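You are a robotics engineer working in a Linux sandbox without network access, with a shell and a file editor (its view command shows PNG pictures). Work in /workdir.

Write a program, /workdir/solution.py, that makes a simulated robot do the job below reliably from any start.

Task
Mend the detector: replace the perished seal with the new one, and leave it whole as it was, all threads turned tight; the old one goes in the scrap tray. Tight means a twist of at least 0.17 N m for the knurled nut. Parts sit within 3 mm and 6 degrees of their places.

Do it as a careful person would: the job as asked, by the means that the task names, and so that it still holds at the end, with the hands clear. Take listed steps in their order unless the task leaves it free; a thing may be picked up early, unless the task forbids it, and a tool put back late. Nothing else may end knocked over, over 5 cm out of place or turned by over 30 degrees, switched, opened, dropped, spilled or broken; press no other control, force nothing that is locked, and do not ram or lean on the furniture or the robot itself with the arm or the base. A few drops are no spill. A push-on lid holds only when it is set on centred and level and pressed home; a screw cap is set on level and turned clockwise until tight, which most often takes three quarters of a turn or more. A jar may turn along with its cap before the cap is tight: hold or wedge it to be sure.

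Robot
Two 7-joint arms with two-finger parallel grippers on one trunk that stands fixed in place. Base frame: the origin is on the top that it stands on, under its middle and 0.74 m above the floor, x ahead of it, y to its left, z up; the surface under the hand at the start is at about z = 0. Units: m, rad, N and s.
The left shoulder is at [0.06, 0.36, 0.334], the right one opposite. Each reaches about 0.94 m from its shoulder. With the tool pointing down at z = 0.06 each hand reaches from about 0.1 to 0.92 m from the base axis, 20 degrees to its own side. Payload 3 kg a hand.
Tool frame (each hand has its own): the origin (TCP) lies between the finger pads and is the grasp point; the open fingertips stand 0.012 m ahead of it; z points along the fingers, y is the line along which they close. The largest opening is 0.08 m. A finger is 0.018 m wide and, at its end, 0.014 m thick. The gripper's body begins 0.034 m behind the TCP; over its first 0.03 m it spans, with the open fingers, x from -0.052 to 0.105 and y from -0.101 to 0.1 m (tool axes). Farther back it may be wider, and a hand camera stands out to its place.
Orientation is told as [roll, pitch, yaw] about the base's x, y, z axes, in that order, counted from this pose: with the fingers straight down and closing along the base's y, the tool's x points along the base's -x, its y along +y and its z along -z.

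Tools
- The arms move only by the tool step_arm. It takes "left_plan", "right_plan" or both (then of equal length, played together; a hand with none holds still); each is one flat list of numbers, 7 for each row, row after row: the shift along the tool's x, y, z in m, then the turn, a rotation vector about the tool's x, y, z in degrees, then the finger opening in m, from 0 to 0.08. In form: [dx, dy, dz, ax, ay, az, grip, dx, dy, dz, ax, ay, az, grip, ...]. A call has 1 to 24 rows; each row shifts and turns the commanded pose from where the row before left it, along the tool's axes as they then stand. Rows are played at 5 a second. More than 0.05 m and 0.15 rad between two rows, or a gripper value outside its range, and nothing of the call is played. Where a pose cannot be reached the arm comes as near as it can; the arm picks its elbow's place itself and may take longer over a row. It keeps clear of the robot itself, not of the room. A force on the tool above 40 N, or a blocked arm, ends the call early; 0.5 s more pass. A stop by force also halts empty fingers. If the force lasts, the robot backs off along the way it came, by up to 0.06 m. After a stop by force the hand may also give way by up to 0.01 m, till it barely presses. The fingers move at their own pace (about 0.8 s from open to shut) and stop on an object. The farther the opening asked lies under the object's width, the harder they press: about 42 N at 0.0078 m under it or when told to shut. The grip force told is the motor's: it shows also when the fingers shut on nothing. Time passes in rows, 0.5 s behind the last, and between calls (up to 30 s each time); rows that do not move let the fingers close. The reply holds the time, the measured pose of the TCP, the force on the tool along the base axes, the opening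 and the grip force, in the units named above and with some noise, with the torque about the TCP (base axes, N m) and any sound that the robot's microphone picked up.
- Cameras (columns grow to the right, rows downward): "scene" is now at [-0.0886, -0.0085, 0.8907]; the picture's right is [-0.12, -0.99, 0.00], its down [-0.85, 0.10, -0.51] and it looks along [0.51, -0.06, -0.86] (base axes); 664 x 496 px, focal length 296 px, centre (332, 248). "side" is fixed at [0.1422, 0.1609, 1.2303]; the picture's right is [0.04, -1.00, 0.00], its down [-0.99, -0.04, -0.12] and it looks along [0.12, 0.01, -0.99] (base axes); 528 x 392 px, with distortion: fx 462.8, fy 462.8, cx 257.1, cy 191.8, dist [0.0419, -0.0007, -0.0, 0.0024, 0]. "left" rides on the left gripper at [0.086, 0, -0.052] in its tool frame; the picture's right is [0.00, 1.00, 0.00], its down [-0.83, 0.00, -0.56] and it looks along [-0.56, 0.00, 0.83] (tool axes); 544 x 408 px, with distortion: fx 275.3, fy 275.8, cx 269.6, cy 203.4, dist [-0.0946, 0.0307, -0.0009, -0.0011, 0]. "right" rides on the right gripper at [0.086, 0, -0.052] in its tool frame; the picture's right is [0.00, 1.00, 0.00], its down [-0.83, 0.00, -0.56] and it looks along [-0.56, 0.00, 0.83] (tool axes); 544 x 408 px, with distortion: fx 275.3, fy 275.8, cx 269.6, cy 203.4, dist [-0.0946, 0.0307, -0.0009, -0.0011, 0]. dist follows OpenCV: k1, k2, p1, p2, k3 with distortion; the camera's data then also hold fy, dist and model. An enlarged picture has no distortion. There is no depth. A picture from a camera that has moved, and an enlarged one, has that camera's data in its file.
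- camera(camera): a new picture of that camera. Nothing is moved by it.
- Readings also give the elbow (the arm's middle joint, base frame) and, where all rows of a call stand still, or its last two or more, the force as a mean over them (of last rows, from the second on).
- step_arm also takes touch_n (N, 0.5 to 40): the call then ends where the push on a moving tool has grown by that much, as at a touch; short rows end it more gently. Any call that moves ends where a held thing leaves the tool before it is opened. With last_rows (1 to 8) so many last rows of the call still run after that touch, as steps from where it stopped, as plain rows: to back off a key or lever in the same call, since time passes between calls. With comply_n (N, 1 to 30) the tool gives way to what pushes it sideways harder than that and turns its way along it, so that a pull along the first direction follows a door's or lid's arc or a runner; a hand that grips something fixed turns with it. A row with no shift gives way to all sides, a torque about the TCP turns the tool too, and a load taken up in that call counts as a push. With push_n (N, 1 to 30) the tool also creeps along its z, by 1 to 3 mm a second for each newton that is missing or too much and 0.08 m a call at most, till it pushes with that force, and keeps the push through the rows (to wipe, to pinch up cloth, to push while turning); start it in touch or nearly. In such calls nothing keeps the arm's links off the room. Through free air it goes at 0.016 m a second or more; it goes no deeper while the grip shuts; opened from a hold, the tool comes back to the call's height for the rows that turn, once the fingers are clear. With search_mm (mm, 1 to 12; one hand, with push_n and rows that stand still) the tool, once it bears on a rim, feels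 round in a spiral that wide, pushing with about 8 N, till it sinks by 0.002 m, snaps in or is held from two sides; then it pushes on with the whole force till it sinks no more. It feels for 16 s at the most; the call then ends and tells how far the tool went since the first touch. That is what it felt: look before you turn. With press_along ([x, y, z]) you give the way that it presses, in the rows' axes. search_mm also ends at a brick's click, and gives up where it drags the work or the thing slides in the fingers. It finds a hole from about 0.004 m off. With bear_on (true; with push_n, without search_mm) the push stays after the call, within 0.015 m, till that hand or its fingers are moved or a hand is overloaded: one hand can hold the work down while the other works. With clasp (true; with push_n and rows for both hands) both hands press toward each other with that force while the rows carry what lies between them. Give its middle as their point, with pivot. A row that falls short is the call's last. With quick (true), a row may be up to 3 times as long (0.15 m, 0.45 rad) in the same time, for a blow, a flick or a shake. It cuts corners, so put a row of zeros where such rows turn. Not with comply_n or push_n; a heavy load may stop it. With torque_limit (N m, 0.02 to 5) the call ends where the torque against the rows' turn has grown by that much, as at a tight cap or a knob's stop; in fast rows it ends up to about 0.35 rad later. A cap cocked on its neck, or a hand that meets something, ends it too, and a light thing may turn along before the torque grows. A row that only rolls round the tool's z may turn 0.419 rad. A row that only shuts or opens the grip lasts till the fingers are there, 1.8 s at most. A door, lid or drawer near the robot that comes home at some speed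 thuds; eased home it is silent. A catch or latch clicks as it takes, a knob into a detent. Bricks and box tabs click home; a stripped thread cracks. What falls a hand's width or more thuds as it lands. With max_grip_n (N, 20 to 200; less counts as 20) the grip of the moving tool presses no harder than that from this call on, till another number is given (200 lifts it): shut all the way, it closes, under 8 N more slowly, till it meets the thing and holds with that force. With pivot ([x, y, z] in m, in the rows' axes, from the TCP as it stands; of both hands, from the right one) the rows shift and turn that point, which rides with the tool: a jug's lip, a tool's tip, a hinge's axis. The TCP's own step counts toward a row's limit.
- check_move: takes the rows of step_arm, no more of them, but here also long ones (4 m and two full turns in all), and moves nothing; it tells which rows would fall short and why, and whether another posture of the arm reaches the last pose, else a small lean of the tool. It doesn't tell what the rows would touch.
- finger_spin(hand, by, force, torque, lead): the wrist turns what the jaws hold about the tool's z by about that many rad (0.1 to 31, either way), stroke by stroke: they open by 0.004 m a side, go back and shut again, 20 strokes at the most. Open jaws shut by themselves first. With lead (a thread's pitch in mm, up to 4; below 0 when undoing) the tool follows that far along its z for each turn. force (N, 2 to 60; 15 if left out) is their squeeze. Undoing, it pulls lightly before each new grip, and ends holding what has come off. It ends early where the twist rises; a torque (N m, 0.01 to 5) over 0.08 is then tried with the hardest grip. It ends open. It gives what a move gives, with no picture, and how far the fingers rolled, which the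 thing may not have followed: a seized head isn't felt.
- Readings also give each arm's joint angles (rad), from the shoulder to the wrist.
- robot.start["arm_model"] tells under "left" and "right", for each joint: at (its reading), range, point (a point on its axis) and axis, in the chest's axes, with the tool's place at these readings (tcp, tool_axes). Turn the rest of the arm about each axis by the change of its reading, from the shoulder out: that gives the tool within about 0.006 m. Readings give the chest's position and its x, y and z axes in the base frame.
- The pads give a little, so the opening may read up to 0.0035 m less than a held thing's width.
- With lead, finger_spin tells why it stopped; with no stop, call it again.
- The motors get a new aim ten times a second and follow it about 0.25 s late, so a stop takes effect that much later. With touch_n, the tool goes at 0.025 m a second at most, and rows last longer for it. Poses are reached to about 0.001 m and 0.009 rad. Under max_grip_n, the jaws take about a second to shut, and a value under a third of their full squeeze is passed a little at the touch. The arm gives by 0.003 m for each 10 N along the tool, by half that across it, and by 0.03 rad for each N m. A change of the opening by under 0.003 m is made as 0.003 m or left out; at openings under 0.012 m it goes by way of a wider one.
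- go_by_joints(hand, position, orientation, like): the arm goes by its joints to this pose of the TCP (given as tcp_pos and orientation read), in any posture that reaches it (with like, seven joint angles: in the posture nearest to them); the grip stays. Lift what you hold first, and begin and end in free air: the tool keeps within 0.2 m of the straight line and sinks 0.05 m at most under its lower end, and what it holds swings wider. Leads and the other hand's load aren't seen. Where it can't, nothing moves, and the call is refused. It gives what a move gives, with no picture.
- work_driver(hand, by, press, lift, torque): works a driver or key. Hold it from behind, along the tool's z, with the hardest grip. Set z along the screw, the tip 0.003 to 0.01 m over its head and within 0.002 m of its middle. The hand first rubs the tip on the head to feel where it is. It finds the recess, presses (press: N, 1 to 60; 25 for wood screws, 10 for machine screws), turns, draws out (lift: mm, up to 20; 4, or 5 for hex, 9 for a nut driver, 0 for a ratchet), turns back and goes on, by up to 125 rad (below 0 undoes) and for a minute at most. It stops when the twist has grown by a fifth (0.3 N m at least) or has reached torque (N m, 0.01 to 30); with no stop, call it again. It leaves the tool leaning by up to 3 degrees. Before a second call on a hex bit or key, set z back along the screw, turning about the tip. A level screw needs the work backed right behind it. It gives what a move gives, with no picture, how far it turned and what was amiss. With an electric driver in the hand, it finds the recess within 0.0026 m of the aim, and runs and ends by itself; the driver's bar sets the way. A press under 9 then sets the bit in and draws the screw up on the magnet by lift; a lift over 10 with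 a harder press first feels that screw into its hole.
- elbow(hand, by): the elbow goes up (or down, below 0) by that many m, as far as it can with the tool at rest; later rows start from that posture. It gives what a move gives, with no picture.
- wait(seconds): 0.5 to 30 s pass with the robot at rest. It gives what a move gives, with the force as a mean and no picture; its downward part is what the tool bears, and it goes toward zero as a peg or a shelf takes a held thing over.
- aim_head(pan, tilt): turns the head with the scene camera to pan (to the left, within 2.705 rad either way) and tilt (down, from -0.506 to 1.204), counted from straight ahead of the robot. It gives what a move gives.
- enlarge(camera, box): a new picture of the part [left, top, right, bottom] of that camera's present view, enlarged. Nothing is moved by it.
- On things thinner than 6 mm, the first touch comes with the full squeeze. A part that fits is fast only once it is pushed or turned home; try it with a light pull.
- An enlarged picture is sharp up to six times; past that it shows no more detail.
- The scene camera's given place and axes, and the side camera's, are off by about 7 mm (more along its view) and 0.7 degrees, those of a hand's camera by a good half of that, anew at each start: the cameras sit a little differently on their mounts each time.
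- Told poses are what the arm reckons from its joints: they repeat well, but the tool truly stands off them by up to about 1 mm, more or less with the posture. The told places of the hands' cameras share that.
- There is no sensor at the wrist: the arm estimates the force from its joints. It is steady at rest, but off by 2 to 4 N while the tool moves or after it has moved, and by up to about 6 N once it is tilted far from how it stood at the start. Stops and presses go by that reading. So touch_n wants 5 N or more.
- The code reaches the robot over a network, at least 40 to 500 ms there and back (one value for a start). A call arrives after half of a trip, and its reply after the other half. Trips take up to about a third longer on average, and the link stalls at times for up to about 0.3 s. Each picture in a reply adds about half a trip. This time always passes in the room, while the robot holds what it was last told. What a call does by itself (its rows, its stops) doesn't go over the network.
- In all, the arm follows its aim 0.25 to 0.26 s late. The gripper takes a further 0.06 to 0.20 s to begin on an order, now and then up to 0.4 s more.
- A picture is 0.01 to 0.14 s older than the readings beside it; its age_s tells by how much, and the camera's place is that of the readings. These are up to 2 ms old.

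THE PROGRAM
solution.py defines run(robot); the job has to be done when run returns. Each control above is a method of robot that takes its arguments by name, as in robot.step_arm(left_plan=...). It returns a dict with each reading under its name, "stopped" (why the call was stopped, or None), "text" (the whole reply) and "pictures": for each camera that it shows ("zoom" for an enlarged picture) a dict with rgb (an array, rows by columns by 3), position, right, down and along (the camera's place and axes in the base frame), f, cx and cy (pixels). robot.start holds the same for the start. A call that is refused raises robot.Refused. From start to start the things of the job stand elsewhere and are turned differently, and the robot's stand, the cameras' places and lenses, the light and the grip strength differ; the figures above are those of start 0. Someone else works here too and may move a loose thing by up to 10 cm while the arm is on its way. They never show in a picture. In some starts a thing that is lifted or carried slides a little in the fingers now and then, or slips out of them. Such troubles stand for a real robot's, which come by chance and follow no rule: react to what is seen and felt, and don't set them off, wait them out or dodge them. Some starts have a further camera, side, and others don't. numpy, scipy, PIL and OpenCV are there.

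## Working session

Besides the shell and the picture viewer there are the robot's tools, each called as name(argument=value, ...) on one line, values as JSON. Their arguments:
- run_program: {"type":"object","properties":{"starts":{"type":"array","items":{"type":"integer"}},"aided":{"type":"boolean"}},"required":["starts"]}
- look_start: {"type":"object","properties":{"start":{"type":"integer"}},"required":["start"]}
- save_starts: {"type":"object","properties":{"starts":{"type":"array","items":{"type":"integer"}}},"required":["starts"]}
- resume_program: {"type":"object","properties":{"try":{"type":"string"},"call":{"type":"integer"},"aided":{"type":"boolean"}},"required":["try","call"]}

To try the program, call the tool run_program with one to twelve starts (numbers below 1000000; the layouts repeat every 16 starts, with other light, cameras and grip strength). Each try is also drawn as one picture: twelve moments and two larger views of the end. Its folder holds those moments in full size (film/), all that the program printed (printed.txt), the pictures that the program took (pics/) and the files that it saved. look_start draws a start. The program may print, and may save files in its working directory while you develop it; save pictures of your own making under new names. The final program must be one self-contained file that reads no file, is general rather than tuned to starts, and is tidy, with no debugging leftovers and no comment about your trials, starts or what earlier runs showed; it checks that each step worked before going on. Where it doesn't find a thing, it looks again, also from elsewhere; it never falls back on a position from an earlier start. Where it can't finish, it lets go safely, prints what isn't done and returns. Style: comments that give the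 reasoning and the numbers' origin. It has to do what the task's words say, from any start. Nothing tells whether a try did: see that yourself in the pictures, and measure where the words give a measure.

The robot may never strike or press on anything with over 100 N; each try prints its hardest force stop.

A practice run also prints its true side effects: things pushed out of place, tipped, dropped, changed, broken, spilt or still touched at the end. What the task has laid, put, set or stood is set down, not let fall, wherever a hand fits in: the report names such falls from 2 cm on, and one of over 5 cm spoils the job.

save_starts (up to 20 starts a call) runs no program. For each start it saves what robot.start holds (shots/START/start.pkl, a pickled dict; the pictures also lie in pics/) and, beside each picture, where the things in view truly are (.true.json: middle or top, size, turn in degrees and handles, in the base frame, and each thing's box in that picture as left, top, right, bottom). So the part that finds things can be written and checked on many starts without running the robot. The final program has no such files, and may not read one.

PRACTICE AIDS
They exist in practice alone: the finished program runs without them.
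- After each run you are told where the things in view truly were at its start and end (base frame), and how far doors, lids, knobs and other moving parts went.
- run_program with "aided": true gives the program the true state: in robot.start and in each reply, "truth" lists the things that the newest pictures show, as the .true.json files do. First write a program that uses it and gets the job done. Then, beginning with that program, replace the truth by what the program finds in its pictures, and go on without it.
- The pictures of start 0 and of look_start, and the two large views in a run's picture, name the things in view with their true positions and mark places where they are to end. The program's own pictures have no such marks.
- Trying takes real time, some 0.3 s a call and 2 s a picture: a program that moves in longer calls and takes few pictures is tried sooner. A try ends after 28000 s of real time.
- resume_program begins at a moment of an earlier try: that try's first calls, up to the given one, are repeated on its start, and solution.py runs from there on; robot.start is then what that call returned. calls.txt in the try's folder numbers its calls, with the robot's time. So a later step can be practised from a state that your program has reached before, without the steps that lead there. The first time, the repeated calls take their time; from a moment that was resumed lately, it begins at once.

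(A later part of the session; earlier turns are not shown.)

View /tmp/m.png

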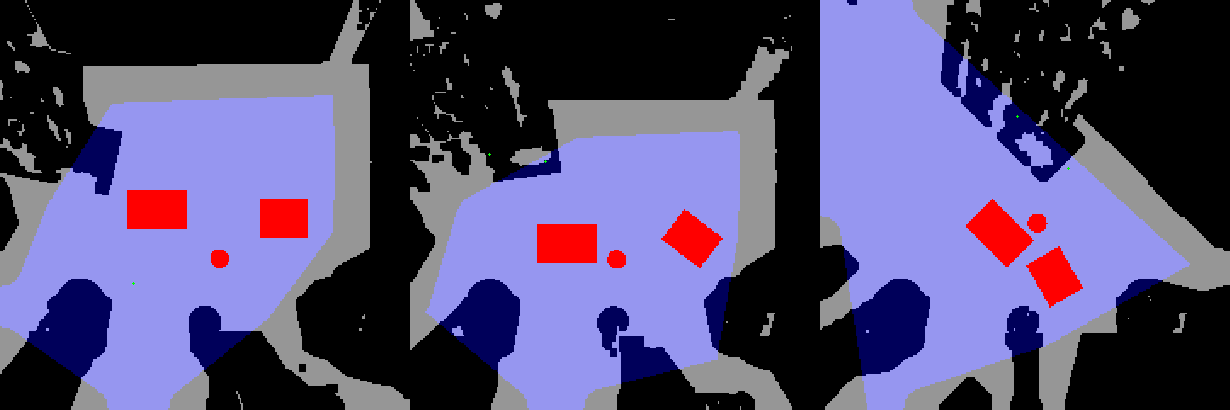

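```bash
cd /workdir; wc -l src/*.py; cat src/a_parts.py src/b_seeing.py
```

```text
  187 src/a_parts.py
  214 src/b_seeing.py
  328 src/c_moving.py
  976 src/d_job.py
 1705 total
"""Change the foam detector's seal with the right arm.

Order of work: nuts off, vent head off, sight tube (with its gasket) off, perished seal
into the scrap tray, new seal on, tube on, head on, nuts on and tight.

Lengths are in m and angles in degrees. The parts' sizes were measured on the parts, the
hand's are from the robot's description. Where things are comes from the pictures alone.
"""
import contextlib
from dataclasses import dataclass, field, replace

import cv2
import numpy as np
from scipy.optimize import least_squares
from scipy.spatial.transform import Rotation

UP = np.array([0.0, 0.0, 1.0])
DOWNWARD = np.diag([-1.0, 1.0, -1.0])       # the tool's axes at roll = pitch = yaw = 0


def heading(yaw):
    """The level unit vector at this angle from the base's x."""
    return np.array([np.cos(np.radians(yaw)), np.sin(np.radians(yaw)), 0.0])


def turned(roll=0.0, pitch=0.0, yaw=0.0):
    return Rotation.from_euler("xyz", [roll, pitch, yaw], degrees=True).as_matrix()


def at_height(place, z):
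    return np.array([place[0], place[1], z])


def apart(a, b):
    """The level distance between two places."""
    return float(np.hypot(a[0] - b[0], a[1] - b[1]))


def nearest_angle(angle, to, period=360):
    return angle + period * np.round((to - angle) / period)


def grid(centre, half, cell, z):
    """A level square of points, rows along y and columns along x."""
    steps = np.arange(-round(half / cell), round(half / cell) + 1) * cell
    x, y = np.meshgrid(centre[0] + steps, centre[1] + steps)
    return np.stack([x, y, np.full_like(x, z)], axis=-1)


def ramp(value, low, high):
    return np.clip((value - low) / (high - low), 0, 1)


# ------------------------------------------------------------------------- the parts

STUD = 0.041                                # each stud's distance from the detector's axis
STUD_TOP = 0.170
FLOAT_TOP = 0.104
TRAY_FLOOR = 0.004


def circle(radius, z, x=0.0, side=False, count=48):
    """Edge points as rows of (place, tangent, normal of the face that shows the edge)."""
    out = np.array([heading(a) for a in np.arange(count) * 360 / count])
    return np.stack([radius * out + [x, 0, z], np.cross(UP, out),
                     out if side else 0 * out + UP], axis=1)


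def rectangle(length, width, z, side=False, corner=0.002):
    rows = []
    for yaw in (0, 90, 180, 270):
        reach, half = (length / 2, width / 2) if yaw % 180 == 0 else (width / 2, length / 2)
        out, along = heading(yaw), heading(yaw + 90)
        rows += [[reach * out + s * along + z * UP, along, out if side else UP]
                 for s in np.linspace(corner - half, half - corner, 24)]
    return np.array(rows)


def ring(inner, outer):
    return lambda x, y: (np.hypot(x, y) >= inner) & (np.hypot(x, y) <= outer)


def border(length, width, inner, outer):
    """The strip that lies between two distances outside a rectangle (inside it below 0)."""
    def test(x, y):
        beyond = np.maximum(abs(x) - length / 2, abs(y) - width / 2)
        return (beyond >= inner) & (beyond <= outer)
    return test


@dataclass(frozen=True, eq=False)
class Kind:
    """What a thing looks like and how it is held; its origin is the middle of its foot."""
    radius: float               # of a circle round it
    height: float
    colour: str                 # of its top face
    face_z: float               # that face's height
    face: object                # (x, y) -> where the colour is
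    around: object              # (x, y) -> where it is not
    edges: np.ndarray
    round: bool = True
    soft: bool = False
    seat: float = 0.0           # the height of its foot in the whole detector
    hold_z: float = 0.0         # the TCP's height over its foot
    width: float = 0.0          # what the opening reads when it is held
    shut: float = 0.0           # the opening asked to hold it
    opening: float = 0.0        # the opening that passes it


def _brass_tops(x, y, grow=0.0):
    return (np.hypot(abs(x) - STUD, y) < 0.011 + grow) | (np.hypot(x, y) < 0.007 + grow)


def _tipped(edges, pitch, shift):
    rows = edges @ turned(pitch=pitch).T
    rows[:, 0] += shift
    return rows


# The fingertips stand 0.012 ahead of the TCP, so hold_z of 0.013 and more keeps them off
# the face that the part stands on. Rigid parts are asked 5 to 8 mm under their width.
NUT = Kind(0.0125, 0.016, "brass", 0.016, ring(0.005, 0.011), ring(0.021, 0.027),
           np.concatenate([circle(0.0122, 0.016), circle(0.0037, 0.016, count=32)]),
           seat=0.155, hold_z=0.0165, width=0.024, shut=0.019, opening=0.042)
# A nut that has fallen may lie with its hub up, or on its side with the hub along its yaw.
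NUT_OVER = replace(NUT, edges=np.concatenate([circle(0.0122, 0.011), circle(0.0075, 0.016, count=32),
                                              circle(0.0037, 0.016, count=32)]))
_KNURL = np.concatenate([circle(0.0122, 0.005, side=True), circle(0.0122, 0.016, side=True)])
NUT_ON_SIDE = replace(NUT, round=False, height=0.024, edges=np.concatenate(
    [_tipped(np.concatenate([NUT.edges, _KNURL]), -90, [0.0105, 0, 0.012]),
     _tipped(NUT_OVER.edges, 90, [-0.0055, 0, 0.012])]))
FALLEN = (NUT_OVER, NUT_ON_SIDE)
HEAD = Kind(0.060, 0.042, "grey", 0.012,
            lambda x, y: border(0.108, 0.052, -1, -0.003)(x, y) & (np.hypot(x, y) > 0.02),
            border(0.108, 0.052, 0.008, 0.018),
            np.concatenate([rectangle(0.108, 0.052, 0.012), rectangle(0.108, 0.052, 0, True),
                            circle(0.0038, 0.012, STUD, count=16),
                            circle(0.0038, 0.012, -STUD, count=16),
                            circle(0.0078, 0.0415, count=32)]),
            round=False, seat=0.143, hold_z=0.013, width=0.0515, shut=0.044, opening=0.072)
# A fallen head may lie aslant or leave the palm no room across its plate; its boss is round.
HEAD_BY_BOSS = replace(HEAD, hold_z=0.030, width=0.023, shut=0.015, opening=0.05)
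# The tube is held well under its loose gasket, with the palm 0.006 over that.
TUBE = Kind(0.025, 0.089, "red", 0.089, ring(0.014, 0.024), ring(0.036, 0.044),
            np.concatenate([circle(0.025, 0.089), circle(0.013, 0.089),
                            circle(0.025, 0.080, side=True), circle(0.025, 0, side=True)]),
            seat=0.054, hold_z=0.061, width=0.0496, shut=0.044, opening=0.072)
_RING_EDGES = np.concatenate([circle(0.027, 0.012), circle(0.021, 0.012),
                              circle(0.027, 0, side=True)])
# A seal squashes to an oval. At 0.037 it pushes back with 3 N, enough to carry it, and its
# hole stays wide enough to find the float's domed top. The jaws then also miss the float,
# which is loose and 0.030 thick.
NEW_SEAL = Kind(0.027, 0.012, "blue", 0.012, ring(0.021, 0.027),
                lambda x, y: ring(0, 0.009)(x, y) | ring(0.038, 0.044)(x, y), _RING_EDGES,
                soft=True, seat=0.042, hold_z=0.0145, width=0.0365, shut=0.037, opening=0.072)
OLD_SEAL = Kind(0.027, 0.012, "tan", 0.012, NEW_SEAL.face, NEW_SEAL.around, _RING_EDGES,
                soft=True, seat=0.042, hold_z=0.0145, width=0.036, shut=0.036, opening=0.068)
TRAY = Kind(0.089, 0.022, "grey", 0.018, border(0.140, 0.110, -1, -0.006),
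            border(0.140, 0.110, 0.008, 0.022), rectangle(0.140, 0.110, 0.022, corner=0.012),
            round=False)
# The whole detector shows as three brass discs in a row on the black head.
DETECTOR = Kind(0.060, 0.185, "brass", 0.174, _brass_tops,
                lambda x, y: border(0.108, 0.052, -1, 0.004)(x, y) & ~_brass_tops(x, y, 0.007),
                np.concatenate([circle(r, 0.171, x, count=32) for r in (0.0122, 0.0037)
                                for x in (STUD, -STUD)] + [circle(0.0078, 0.1845, count=32)]),
                round=False)


@dataclass(eq=False)
class Thing:
    name: str
    kind: Kind
    place: np.ndarray = field(default_factory=lambda: np.zeros(3))
    yaw: float = 0.0
    score: float = 0.0          # how well it matched in the picture, 0 to 1
    home: np.ndarray = None     # a part's place in the whole detector

    @property
    def on_detector(self):
        return self.place[2] > 0.03

    def face_points(self):
        """Points all over its top face."""
        x, y, _ = grid((0, 0), self.kind.radius, self.kind.radius / 12, 0).reshape(-1, 3).T
        face = np.outer(x, heading(self.yaw)) + np.outer(y, heading(self.yaw + 90))
        return face[self.kind.face(x, y)] + self.place + self.kind.face_z * UP


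# ---------------------------------------------------------------------------- seeing

def sample(image, pixels):
    """The image's values at an array of (column, row), zero outside it."""
    flat = pixels.reshape(-1, 2).astype(np.float32)
    padded = np.pad(flat, ((0, -len(flat) % 1024), (0, 0))).reshape(-1, 1024, 2)  # remap's limit
    values = cv2.remap(image, padded, None, cv2.INTER_LINEAR)
    return values.reshape(-1, *image.shape[2:])[:len(flat)].reshape(
        pixels.shape[:-1] + image.shape[2:])


class View:
    """One picture without distortion, with its camera."""

    def __init__(self, picture, table=None):
        self.told_axes = Rotation.from_matrix(
            np.array([picture[k] for k in ("right", "down", "along")], float)).as_matrix()
        self.told_place = np.array(picture["position"], float)
        self.focal, self.middle = picture["f"], np.array([picture["cx"], picture["cy"]])
        self.set_mount(np.zeros(6))
        rgb = cv2.GaussianBlur(np.asarray(picture["rgb"], np.float32), (0, 0), 0.8)
        # Ratios of the channels do not change with shade. Edges are judged on a flatter
        # logarithm, since the grain would rule in the dark.
        logs = np.log(rgb + 2)
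        self.warm, self.gold = logs[..., 0] - logs[..., 1], logs[..., 1] - logs[..., 2]
        self.light = logs[..., 1]
        self.tones = np.log(rgb + 15)
        self.open = np.ones(rgb.shape[:2], np.float32)      # 0 where the fingers are
        self.table = table                                  # the bare top's warm, gold, light

    def set_mount(self, mount, shift=0.0):
        """Correct the told camera by its mount's error, a shift and a turn (rad) in its own
        axes, and by a shift in the base frame."""
        self.axes = Rotation.from_rotvec(mount[3:]).as_matrix() @ self.told_axes
        self.place = self.told_place + mount[:3] @ self.told_axes + shift

    def pixel(self, points):
        local = (points - self.place) @ self.axes.T
        return self.middle + self.focal * local[..., :2] / np.maximum(local[..., 2:], 1e-3)

    def hide(self, corners):
        hull = cv2.convexHull(np.clip(self.pixel(corners), -4000, 4000).astype(np.int32))
        cv2.fillConvexPoly(self.open, hull, 0.0)

    def learn_table(self):
        """Most of what lies in front of the robot is bare top, so the median is its colour."""
        pixels = self.pixel(grid((0.33, 0), 0.3, 0.01, 0))
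        seen = pixels[sample(self.open, pixels) > 0.99]
        self.table = [np.median(sample(m, seen)) for m in (self.warm, self.gold, self.light)]

    def colour(self, name):
        """How surely each pixel has this colour. The bounds leave room for a camera's cast
        (about 0.1 in warm and gold) and for brass that glare has washed out."""
        warm, gold = self.warm - self.table[0], self.gold - self.table[1]
        blue = ramp(-self.warm - self.gold, 0.3, 0.7)
        not_orange = ramp(self.warm, 0.72, 0.58)
        return {
            "blue": lambda: blue,
            "red": lambda: ramp(self.warm - self.gold, 0.4, 0.7),
            "brass": lambda: ramp(self.gold - self.warm, 0.15, 0.4) * not_orange,
            "tan": lambda: ramp(gold, 0.04, 0.12) * ramp(gold, 0.6, 0.45) * not_orange,
            "grey": lambda: ramp(-warm - gold, 0.1, 0.26) * (1 - blue),
            "table": lambda: (ramp(np.hypot(warm, 0.7 * gold), 0.22, 0.14)
                              * ramp(self.light - self.table[2], 0.85, 0.7)),
        }[name]().astype(np.float32)

    def share(self, name, points):
        """The share of these points that has this colour; up to half may be out of view."""
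        pixels = self.pixel(points)
        seen = sample(self.open, pixels)
        return float((sample(self.colour(name), pixels) * seen).mean() / max(seen.mean(), 0.5))

    def spot(self, kind, near, reach, foot=0.0, count=4):
        """Where within reach the colours suit a thing that stands on this height, best
        first: the picture is redrawn from above at the height of the thing's top face."""
        cell = min(0.004, kind.radius / 8)
        points = grid(near, reach + kind.radius + 0.03, cell, foot + kind.face_z)
        pixels = self.pixel(points)
        seen = (sample(self.open, pixels) > 0.99).astype(np.float32)
        painted = sample(self.colour(kind.colour), pixels) * seen
        stamp = grid((0, 0), kind.radius + 0.022, cell, 0)
        yaws = [0] if kind.round else np.arange(0, 180, 7.5)
        scores = []
        for yaw in yaws:
            x, y = stamp @ heading(yaw), stamp @ heading(yaw + 90)
            means = []
            for region in (kind.face(x, y), kind.around(x, y)):
                kernel = (region / region.sum()).astype(np.float32)
                means.append(cv2.filter2D(painted, -1, kernel)
                             / np.maximum(cv2.filter2D(seen, -1, kernel), 0.75))
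            scores.append(means[0] - means[1])
        best, which = np.max(scores, axis=0), np.argmax(scores, axis=0)
        found = []
        while len(found) < count and best.max() > 0.35:
            at = np.unravel_index(best.argmax(), best.shape)
            if apart(points[at], near) < reach:
                found.append(Thing("", kind, at_height(points[at], foot), yaws[which[at]], best[at]))
            best[np.linalg.norm(points - points[at], axis=-1) < kind.radius * 1.2] = 0
        return found

    def contrast(self, pixels, across, step):
        """How much the tones change over two steps across an edge."""
        change = sample(self.tones, pixels + step * across) - sample(self.tones, pixels - step * across)
        return np.linalg.norm(change, axis=-1)

    def fit(self, edges, place, axes, spans, frame=np.eye(3)):
        """Lay a thing's edges on the picture's, starting from this place and these axes.

        spans tells how far it may lie off along and about the frame's axes (0: not at all).
        Gives the six offsets found and the share of the edges that the picture bears out.
        """
        spans = np.array(spans, float)
        free = np.flatnonzero(spans)

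        def posed(offsets, points):
            turn = frame @ Rotation.from_rotvec(offsets[..., 3:], degrees=True).as_matrix() @ frame.T
            return (points @ np.swapaxes(turn @ axes, -1, -2)
                    + (place + offsets[..., :3] @ frame.T)[..., None, :])

        def visible(offsets):
            points, ahead, out = (posed(offsets, edges[:, 0] + e)
                                  for e in (0, 1e-4 * edges[:, 1], edges[:, 2]))
            pixels = self.pixel(points)
            across = (self.pixel(ahead) - pixels) @ [[0, 1], [-1, 0]]
            across /= np.linalg.norm(across, axis=1, keepdims=True) + 1e-12
            keep = ((np.sum((out - points) * (self.place - points), axis=1) > 0)
                    & (sample(self.open, pixels) > 0.99))
            return edges[keep, 0], pixels[keep], across[keep]

        offsets = np.zeros(6)
        points, pixels, across = visible(offsets)
        if len(points) < 24:
            return offsets, 0.0
        # First try the whole range, in steps that move the edges by 2.5 pixels.
        rates = [np.abs(np.sum((self.pixel(posed(np.eye(6)[i] * spans[i] / 100, points)) - pixels)
                               * across, axis=1)).mean() * 100 for i in free]
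        steps = [np.linspace(-1, 1, 1 + 2 * int(np.clip(r / 2.0, 1, 14))) for r in rates]
        trials = np.zeros((np.prod([len(s) for s in steps]), 6))
        trials[:, free] = np.stack(np.meshgrid(*steps), axis=-1).reshape(-1, len(free)) * spans[free]
        strength = self.contrast(self.pixel(posed(trials, points[::2])), across[::2], 2.5)
        offsets = trials[np.mean(strength / (strength + 0.3), axis=1).argmax()]
        # Then draw each edge point to the nearest strong edge, over an ever shorter way.
        for way in (5.0, 3.0, 2.0):
            points, pixels, across = visible(offsets)
            if len(points) < 24:
                return offsets, 0.0
            slides = np.linspace(-1.5, 1.5, 31) * way
            strength = self.contrast(pixels[:, None] + slides[:, None] * across[:, None],
                                     across[:, None], 1.0)
            best = (strength * np.exp(-0.5 * (slides / way) ** 2)).argmax(axis=1)
            weight = ramp(strength[np.arange(len(best)), best], 0.06, 0.2)

            def misses(values):
                offsets[free] = values * spans[free]
                moved = np.sum((self.pixel(posed(offsets, points)) - pixels) * across, axis=1)
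                return np.r_[(moved - slides[best]) * weight, 0.3 * values]

            miss = misses(least_squares(misses, offsets[free] / spans[free], loss="cauchy").x)
        return offsets, float(np.mean(weight * (abs(miss[:len(weight)]) < 1.5 * weight + 1e-9)))

    def refine(self, thing, span=0.008, turn=8.0):
        """The thing as its edges place it, taken to stand level on the same height."""
        offsets, score = self.fit(thing.kind.edges, thing.place, turned(yaw=thing.yaw),
                                  [span, span, 0, 0, 0, 0 if thing.kind.round else turn])
        return Thing(thing.name, thing.kind, thing.place + offsets[:3], thing.yaw + offsets[5], score)

    def refine_nut(self, seen):
        """How a loose nut lies: the way up that puts its hole on a dark spot, else on its side.
        The hole has a fifth of the face's light at most, 1.5 on the logarithm."""
        def hole_shows(nut):
            hole, face = (sample(self.light, self.pixel(nut.place + circle(r, NUT.height)[:, 0]))
                          for r in (0.0018, 0.0058))
            return np.median(face) - np.median(hole) > 0.9

        ways = [nut for nut in (self.refine(replace(seen, kind=kind)) for kind in (NUT, NUT_OVER))
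                if hole_shows(nut)]
        ways = ways or [self.refine(replace(seen, kind=NUT_ON_SIDE, yaw=yaw), 0.012)
                        for yaw in range(0, 360, 15)]
        return max(ways, key=lambda nut: nut.score)


def calibrate(views, detector):
    """The hand camera's mounting error and the detector's place and yaw, from pictures of the
    two nuts taken from different sides and heights: a camera error turns with the hand,
    the nuts do not. Also gives the misfit in pixels."""
    sightings = []
    for view in views:
        view.set_mount(np.zeros(6))
        for side in (-1, 1):
            near = detector.place + side * STUD * heading(detector.yaw)
            for nut in view.spot(NUT, near, 0.022, NUT.seat, count=1):
                # The camera is off most along its view, so the nut's distance is left free too.
                top = nut.place + NUT.height * UP
                sight = Rotation.align_vectors([view.place - top], [UP])[0].as_matrix()
                offsets, score = view.fit(NUT.edges, nut.place, np.eye(3), [0.006, 0.006, 0.012, 0, 0, 0], sight)
                if score > 0.45:
                    sightings.append((view, side, view.pixel(top + sight @ offsets[:3])))
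    if len(sightings) < 8:
        return np.zeros(6), detector.place, detector.yaw, np.inf

    def misses(x):
        # The told spread, 4 mm (more along the view) and 0.4 degrees, weighs as 0.5 px.
        out = [x[:3] / [0.008, 0.008, 0.014], x[3:6] / 0.014]
        for view, side, pixel in sightings:
            view.set_mount(x[:6])
            top = at_height(x[6:8], NUT.seat + NUT.height) + side * STUD * heading(x[8])
            out.append(view.pixel(top) - pixel)
        return np.concatenate(out)

    best = least_squares(misses, np.r_[np.zeros(6), detector.place[:2], detector.yaw],
                         loss="soft_l1", x_scale=[1e-3] * 8 + [1]).x
    return best[:6], at_height(best[6:8], 0), best[8], float(np.median(abs(misses(best)[6:])))
```

```bash
cd /workdir; cat src/c_moving.py
```

```text
# ---------------------------------------------------------------------------- moving

SHOULDER = np.array([0.06, -0.36, 0.0])     # the right arm's first axis
CEILING = 0.36                              # a TCP this high clears all, with the tube in hand


class Trouble(Exception):
    """A step did not go as it should."""


class OutOfReach(Trouble):
    """The arm cannot get to a place, or there is no room for the hand."""


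class Slipped(Trouble):
    """The held thing has left the fingers."""


@dataclass
class Pose:
    place: np.ndarray
    yaw: float                  # counted on past a full turn, as the wrist winds
    pitch: float = 0.0
    roll: float = 0.0

    @property
    def axes(self):
        return turned(self.roll, self.pitch, self.yaw) @ DOWNWARD

    def at(self, z):
        return Pose(at_height(self.place, z), self.yaw, self.pitch, self.roll)

    def raised(self, by):
        return self.at(self.place[2] + by)

    def moved(self, by):
        return Pose(self.place + by, self.yaw, self.pitch, self.roll)

    @property
    def angles(self):
        return np.array([self.yaw, self.pitch, self.roll])

    def mixed(self, other, share):
        return Pose(self.place + share * (other.place - self.place),
                    *(self.angles + share * (other.angles - self.angles)))

    def towards(self, other, step, turn):
        """Evenly spaced poses on the way to another, that one included."""
        count = 1 + int(max(np.linalg.norm(other.place - self.place) / step,
                            np.abs(other.angles - self.angles).sum() / turn))
        return [self.mixed(other, (i + 1) / count) for i in range(count)]


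def easy_yaw(place):
    """The yaw in the middle of the last joint's range (-209 to 119) with the hand upright."""
    return np.degrees(np.arctan2(place[1] - SHOULDER[1], place[0] - SHOULDER[0])) + 45


def box_points(xs, ys, zs, gap=0.014):
    sides = [np.linspace(a, b, 2 + int(abs(b - a) / gap)) for a, b in (xs, ys, zs)]
    points = np.stack(np.meshgrid(*sides), axis=-1).reshape(-1, 3)
    return points[((points == points.min(0)) | (points == points.max(0))).any(axis=1)]


def finger_points(opening, side):
    """One finger in the tool's axes: its pad, and its shank, which bends outward."""
    return [box_points((-0.0105, 0.0105), side * (opening / 2 + np.array(ys)), zs)
            for ys, zs in (((-0.001, 0.015), (0.013, -0.010)), ((0.003, 0.027), (-0.010, -0.040)))]


# The hand behind the fingers in the tool's axes: palm, the box on its back, the camera's
# bar and the last link. Only the faces towards the work are needed.
HAND = np.concatenate([box_points((-0.031, 0.031), (-0.101, 0.101), (-0.034, -0.047)),
                       box_points((-0.053, -0.040), (-0.035, 0.035), (-0.049, -0.086)),
                       box_points((0.040, 0.105), (-0.022, 0.022), (-0.034, -0.047)),
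                       box_points((-0.044, 0.044), (-0.044, 0.044), (-0.108, -0.220), 0.03)])


def hand_points(pose, opening):
    """Points on the hand and wrist in the base frame."""
    local = np.concatenate([HAND] + finger_points(opening, 1) + finger_points(opening, -1))
    # The wrist's housing (radius 0.05) sits 0.207 behind the TCP, 0.088 towards the arm.
    along = pose.axes[:, 2]
    back = pose.place - 0.207 * along
    arm = at_height(SHOULDER, back[2]) - back
    arm -= (arm @ along) * along
    housing = back + 0.088 * arm / (np.linalg.norm(arm) + 1e-9)
    return np.concatenate([local @ pose.axes.T + pose.place,
                           housing + box_points((-0.045, 0.045), (-0.045, 0.045), (-0.048, -0.048), 0.025)])


def row_between(last, pose, opening):
    """The row from one pose to the next, and the pose that it really ends at: the robot
    rounds each shift to 0.1 mm, which would add up over many rows."""
    shift = np.round(last.axes.T @ (pose.place - last.place), 4)
    spin = Rotation.from_matrix(last.axes.T @ pose.axes).as_rotvec(degrees=True)
    return [*shift, *spin, opening], Pose(last.place + last.axes @ shift, *pose.angles)


class Hand:
    """The right hand, moved by poses in the base frame."""

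    def __init__(self, robot):
        self.robot = robot
        self.adopt(robot.start)
        self.opening = min(self.width, 0.08)    # as last asked
        self.soft = False                       # whether what it last shut on gives way

    def adopt(self, reply):
        """Count on from the measured pose; the last joint tells which turn the yaw is on."""
        self.now = reply
        place = np.array(reply["right_tcp_pos"])
        self.aim = Pose(place, easy_yaw(place) - 45 - np.degrees(reply["right_joint angles"][6]))
        self.aim = self.pose                    # the commanded pose, which rows count from

    @property
    def pose(self):
        roll, pitch, yaw = np.degrees(self.now["right_orientation"])
        return Pose(np.array(self.now["right_tcp_pos"], float), nearest_angle(yaw, self.aim.yaw), pitch, roll)

    @property
    def width(self):
        return self.now["right_grip_width"]

    @property
    def grips(self):
        """Whether something is between the pads: empty jaws read 0.1 N, a soft seal 3 N."""
        return self.now["right_grip_force"] > 1.2 and self.width > 0.005

    def rows(self, poses, step, turn):
        """The rows that lead through these poses, each with the pose that it ends at."""
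        rows, last = [], self.aim
        for goal in poses:
            for pose in last.towards(goal, step, turn):
                rows.append(row_between(last, pose, self.opening))
                last = rows[-1][1]
        return rows

    def play(self, rows, **limits):
        """Play rows; False if a stop that was asked for, or a harmless one, ended them."""
        for first in range(0, len(rows), 24):
            part = rows[first:first + 24]
            self.now = self.robot.step_arm(
                right_plan=[float(v) for row, _ in part for v in row], **limits)
            stopped = self.now["stopped"]
            if stopped or "out of reach" in self.now["text"]:
                self.aim = self.aim.mixed(part[-1][1], 0.5)     # tells which turn the yaw is on
                self.aim = self.pose
                if stopped and "left the" in stopped:
                    if not (self.soft and self.grips):
                        raise Slipped("a part has slipped out of the fingers")
                    # A seal that gives way is taken for a loss, and the jaws may halt past
                    # their aim. Opening them again, however little, would drop it.
                    self.opening = min(self.opening, self.width)
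                    return False
                if stopped and limits and "passed its limit" not in stopped:
                    return False
                raise Trouble(stopped) if stopped else OutOfReach("a pose was out of reach")
            self.aim = part[-1][1]
        # Each move ends some 0.5 mm off at random: heed only a part of that, to stop drift.
        # Further off, something has pushed the hand, and the robot counts on from there.
        pushed = np.linalg.norm(self.aim.place - self.pose.place) > 0.0013
        self.aim = self.aim.mixed(self.pose, 1.0 if pushed else 0.3)
        return True

    def go(self, pose, step=0.04, touch=None):
        """Move to a pose by so much a row; False if a touch (N) ended it."""
        for _ in range(4):
            if self.play(self.rows([pose], step, 8.0), **({"touch_n": touch} if touch else {})):
                return True
            if "left the" not in self.now["stopped"]:
                break
        return False

    def settle(self, pose):
        """Go to a pose, and once or twice more if it is missed by more than the usual."""
        for _ in range(3):
            self.go(pose, step=0.015)
            miss = Rotation.from_matrix(self.pose.axes.T @ pose.axes).magnitude()
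            if np.linalg.norm(self.pose.place - pose.place) < 0.0008 and miss < np.radians(0.7):
                return

    def feel(self, pose, step=0.005, touch=7):
        """Go up or down to a pose unless something is met; gives how far short it ends.
        The force estimate wanders by 4 N, so a touch counts only if it comes twice at one height."""
        short = np.inf
        while not self.go(pose, step=step, touch=touch):
            before, short = short, abs(self.pose.place[2] - pose.place[2])
            if short > before - 0.001:
                return short
            step = min(step, 0.002)
        return 0.0

    def feel_in(self):
        """Press a held part that bears on a rim and circle till it sinks onto its peg."""
        self.play(2 * [([0] * 6 + [self.opening], self.aim)], push_n=8, search_mm=4)
        self.aim = self.pose

    def jaws(self, opening):
        self.opening = opening
        self.play([([0] * 6 + [opening], self.aim)])

    def shut_on(self, kind):
        self.soft = kind.soft
        self.jaws(kind.shut)

    def twist(self, strokes, pace=24.0):
        """For each (opening, angle, rise): set the jaws, then roll anticlockwise and rise."""
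        rows, last, goal = [], self.aim, self.aim
        for opening, angle, rise in strokes:
            count = int(np.ceil(abs(angle) / pace))
            rows.append(([0] * 6 + [opening], last))
            for _ in range(count):
                goal = Pose(goal.place + rise / count * UP, goal.yaw + angle / count, goal.pitch, goal.roll)
                rows.append(row_between(last, goal, opening))
                last = rows[-1][1]
            self.opening = opening
        self.play(rows)

    def let_twist_go(self, opening):
        """Open the jaws; gives the twist (N m) that they held against a clockwise turn. The
        estimate's error changes only when the arm moves, so it drops out of this difference."""
        held = self.now["right_moment"][2]
        self.jaws(opening)
        return held - self.now["right_moment"][2]

    def can_reach(self, poses):
        plan = [float(v) for row, _ in self.rows(poses, 1.0, 80.0) for v in row]
        try:
            return "fall short" not in self.robot.check_move(right_plan=plan)["text"]
        except self.robot.Refused:
            return False

    def unwind(self):
        """From high up, go by the joints to an easy posture: elbow up, every joint mid-range."""
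        place = np.array([0.35, -0.05, CEILING])
        yaw, bearing = np.radians([easy_yaw(place), easy_yaw(place) - 45]).tolist()
        for _ in range(4):
            with contextlib.suppress(self.robot.Refused):
                if self.pose.place[2] > 0.28:       # on its way the tool may sink by 0.05
                    return self.adopt(self.robot.go_by_joints(
                        hand="right", position=place.tolist(), orientation=[0.0, 0.0, yaw],
                        like=[bearing - 0.5, -0.2, 0.5, 2.4, 0.1, 1.0, -0.8]))
            with contextlib.suppress(OutOfReach):   # cramped by the robot itself: a part by rows
                self.go(self.pose.mixed(Pose(place, easy_yaw(place)), 0.4), touch=15)


def park_left_arm(robot, work):
    """Swing the idle arm out to the left, with its shoulder's housing square to the work:
    pointing at it, the housing is in the right wrist's way."""
    model = robot.start["arm_model"]["left"]
    shoulder = model["point"][0]
    bearing = np.arctan2(work[1] - shoulder[1], work[0] - shoulder[0])
    joints = [-bearing, -0.25, bearing - 0.55, 1.8, 0.0, 1.3, 0.0]
    turn, shift = np.eye(3), np.zeros(3)
    for angle, at, axis, point in zip(joints, model["at"], model["axis"], model["point"]):
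        step = Rotation.from_rotvec(np.array(axis) * (angle - at)).as_matrix()
        turn, shift = turn @ step, shift + turn @ (point - step @ point)
    chest = np.array(robot.start["chest axes"]).T
    place = chest @ (turn @ model["tcp"] + shift) + robot.start["chest position"]
    axes = chest @ turn @ np.array(model["tool_axes"]).T
    robot.go_by_joints(hand="left", position=place.tolist(), like=[float(j) for j in joints],
                       orientation=Rotation.from_matrix(axes @ DOWNWARD).as_euler("xyz").tolist())


# -------------------------------------------------------------------- room for the hand

def block_gap(points, place, yaw, half_length, half_width, radius, top):
    """The points' distances from a block with rounded corners that stands on the table."""
    offset = points - place
    level = np.hypot(np.maximum(abs(offset @ heading(yaw)) - half_length, 0),
                     np.maximum(abs(offset @ heading(yaw + 90)) - half_width, 0))
    return np.hypot(np.maximum(level - radius, 0), np.maximum(points[..., 2] - top, 0))


def thing_gap(points, thing):
    if thing.kind is DETECTOR:      # base plate, hose barbs, body, float and the two studs
        blocks = [(0, 0.085, 0.055, 0, 0.005), (0, 0.085, 0.008, 0, 0.032),
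                  (0, 0.058, 0.030, 0, 0.042), (0, 0, 0, 0.020, FLOAT_TOP),
                  (STUD, 0, 0, 0.005, STUD_TOP), (-STUD, 0, 0, 0.005, STUD_TOP)]
    elif thing.kind in (HEAD, HEAD_BY_BOSS):        # plate and boss
        blocks = [(0, 0.054, 0.026, 0, 0.012), (0, 0, 0, 0.013, HEAD.height)]
    elif thing.kind is TRAY:
        blocks = [(0, 0.070, 0.055, 0, TRAY.height)]
    else:
        blocks = [(0, 0, 0, thing.kind.radius, thing.kind.height)]
    return np.min([block_gap(points, thing.place + x * heading(thing.yaw), thing.yaw, a, b, r,
                             thing.place[2] + top) for x, a, b, r, top in blocks], axis=0)


class Top:
    """Which part of the table is bare. All else on it, apart from the job's own things, is
    taken to be as tall as the leaflet's stand. Beyond its edge there may be a wall."""
    CENTRE, HALF, CELL, TALL = np.array([0.35, 0.0, 0.0]), 0.6, 0.005, 0.27

    def __init__(self):
        self.points = grid(self.CENTRE, self.HALF, self.CELL, 0)
        self.bare = np.zeros(self.points.shape[:2], bool)
        self.from_taken = self.middle = np.zeros(self.bare.shape, np.float32)

    def add(self, view):
        pixels = view.pixel(self.points)
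        self.bare |= sample(view.colour("table") * view.open, pixels) > 0.5

    def measure(self, things):
        """Work out the distances; the things' own ground and what they hide count as bare."""
        for thing in things:
            self.bare |= thing_gap(self.points, thing) < 0.03
        taken = cv2.morphologyEx((~self.bare).astype(np.uint8), cv2.MORPH_OPEN, np.ones((4, 4)))
        self.from_taken = cv2.distanceTransform(1 - taken, cv2.DIST_L2, 5) * self.CELL
        # The table is the hull of the largest broad patch: other things may have its colour.
        patches, _ = cv2.findContours((self.from_taken > 0.05).astype(np.uint8),
                                      cv2.RETR_EXTERNAL, cv2.CHAIN_APPROX_SIMPLE)
        hull = cv2.fillConvexPoly(0 * taken, cv2.convexHull(max(patches, key=cv2.contourArea)), 1)
        self.middle = (cv2.distanceTransform(hull, cv2.DIST_L2, 5) * self.CELL > 0.06).astype(np.float32)

    def cells(self, points):
        return (points[..., :2] - self.CENTRE[:2] + self.HALF) / self.CELL

    def gap(self, points):
        return np.hypot(sample(self.from_taken, self.cells(points)),
                        np.maximum(points[..., 2] - self.TALL, 0))

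    def inland(self, points):
        """Whether the hand, 0.11 in radius, can turn over these points within the table's edge."""
        return sample(self.middle, self.cells(points)) > 0.5
```

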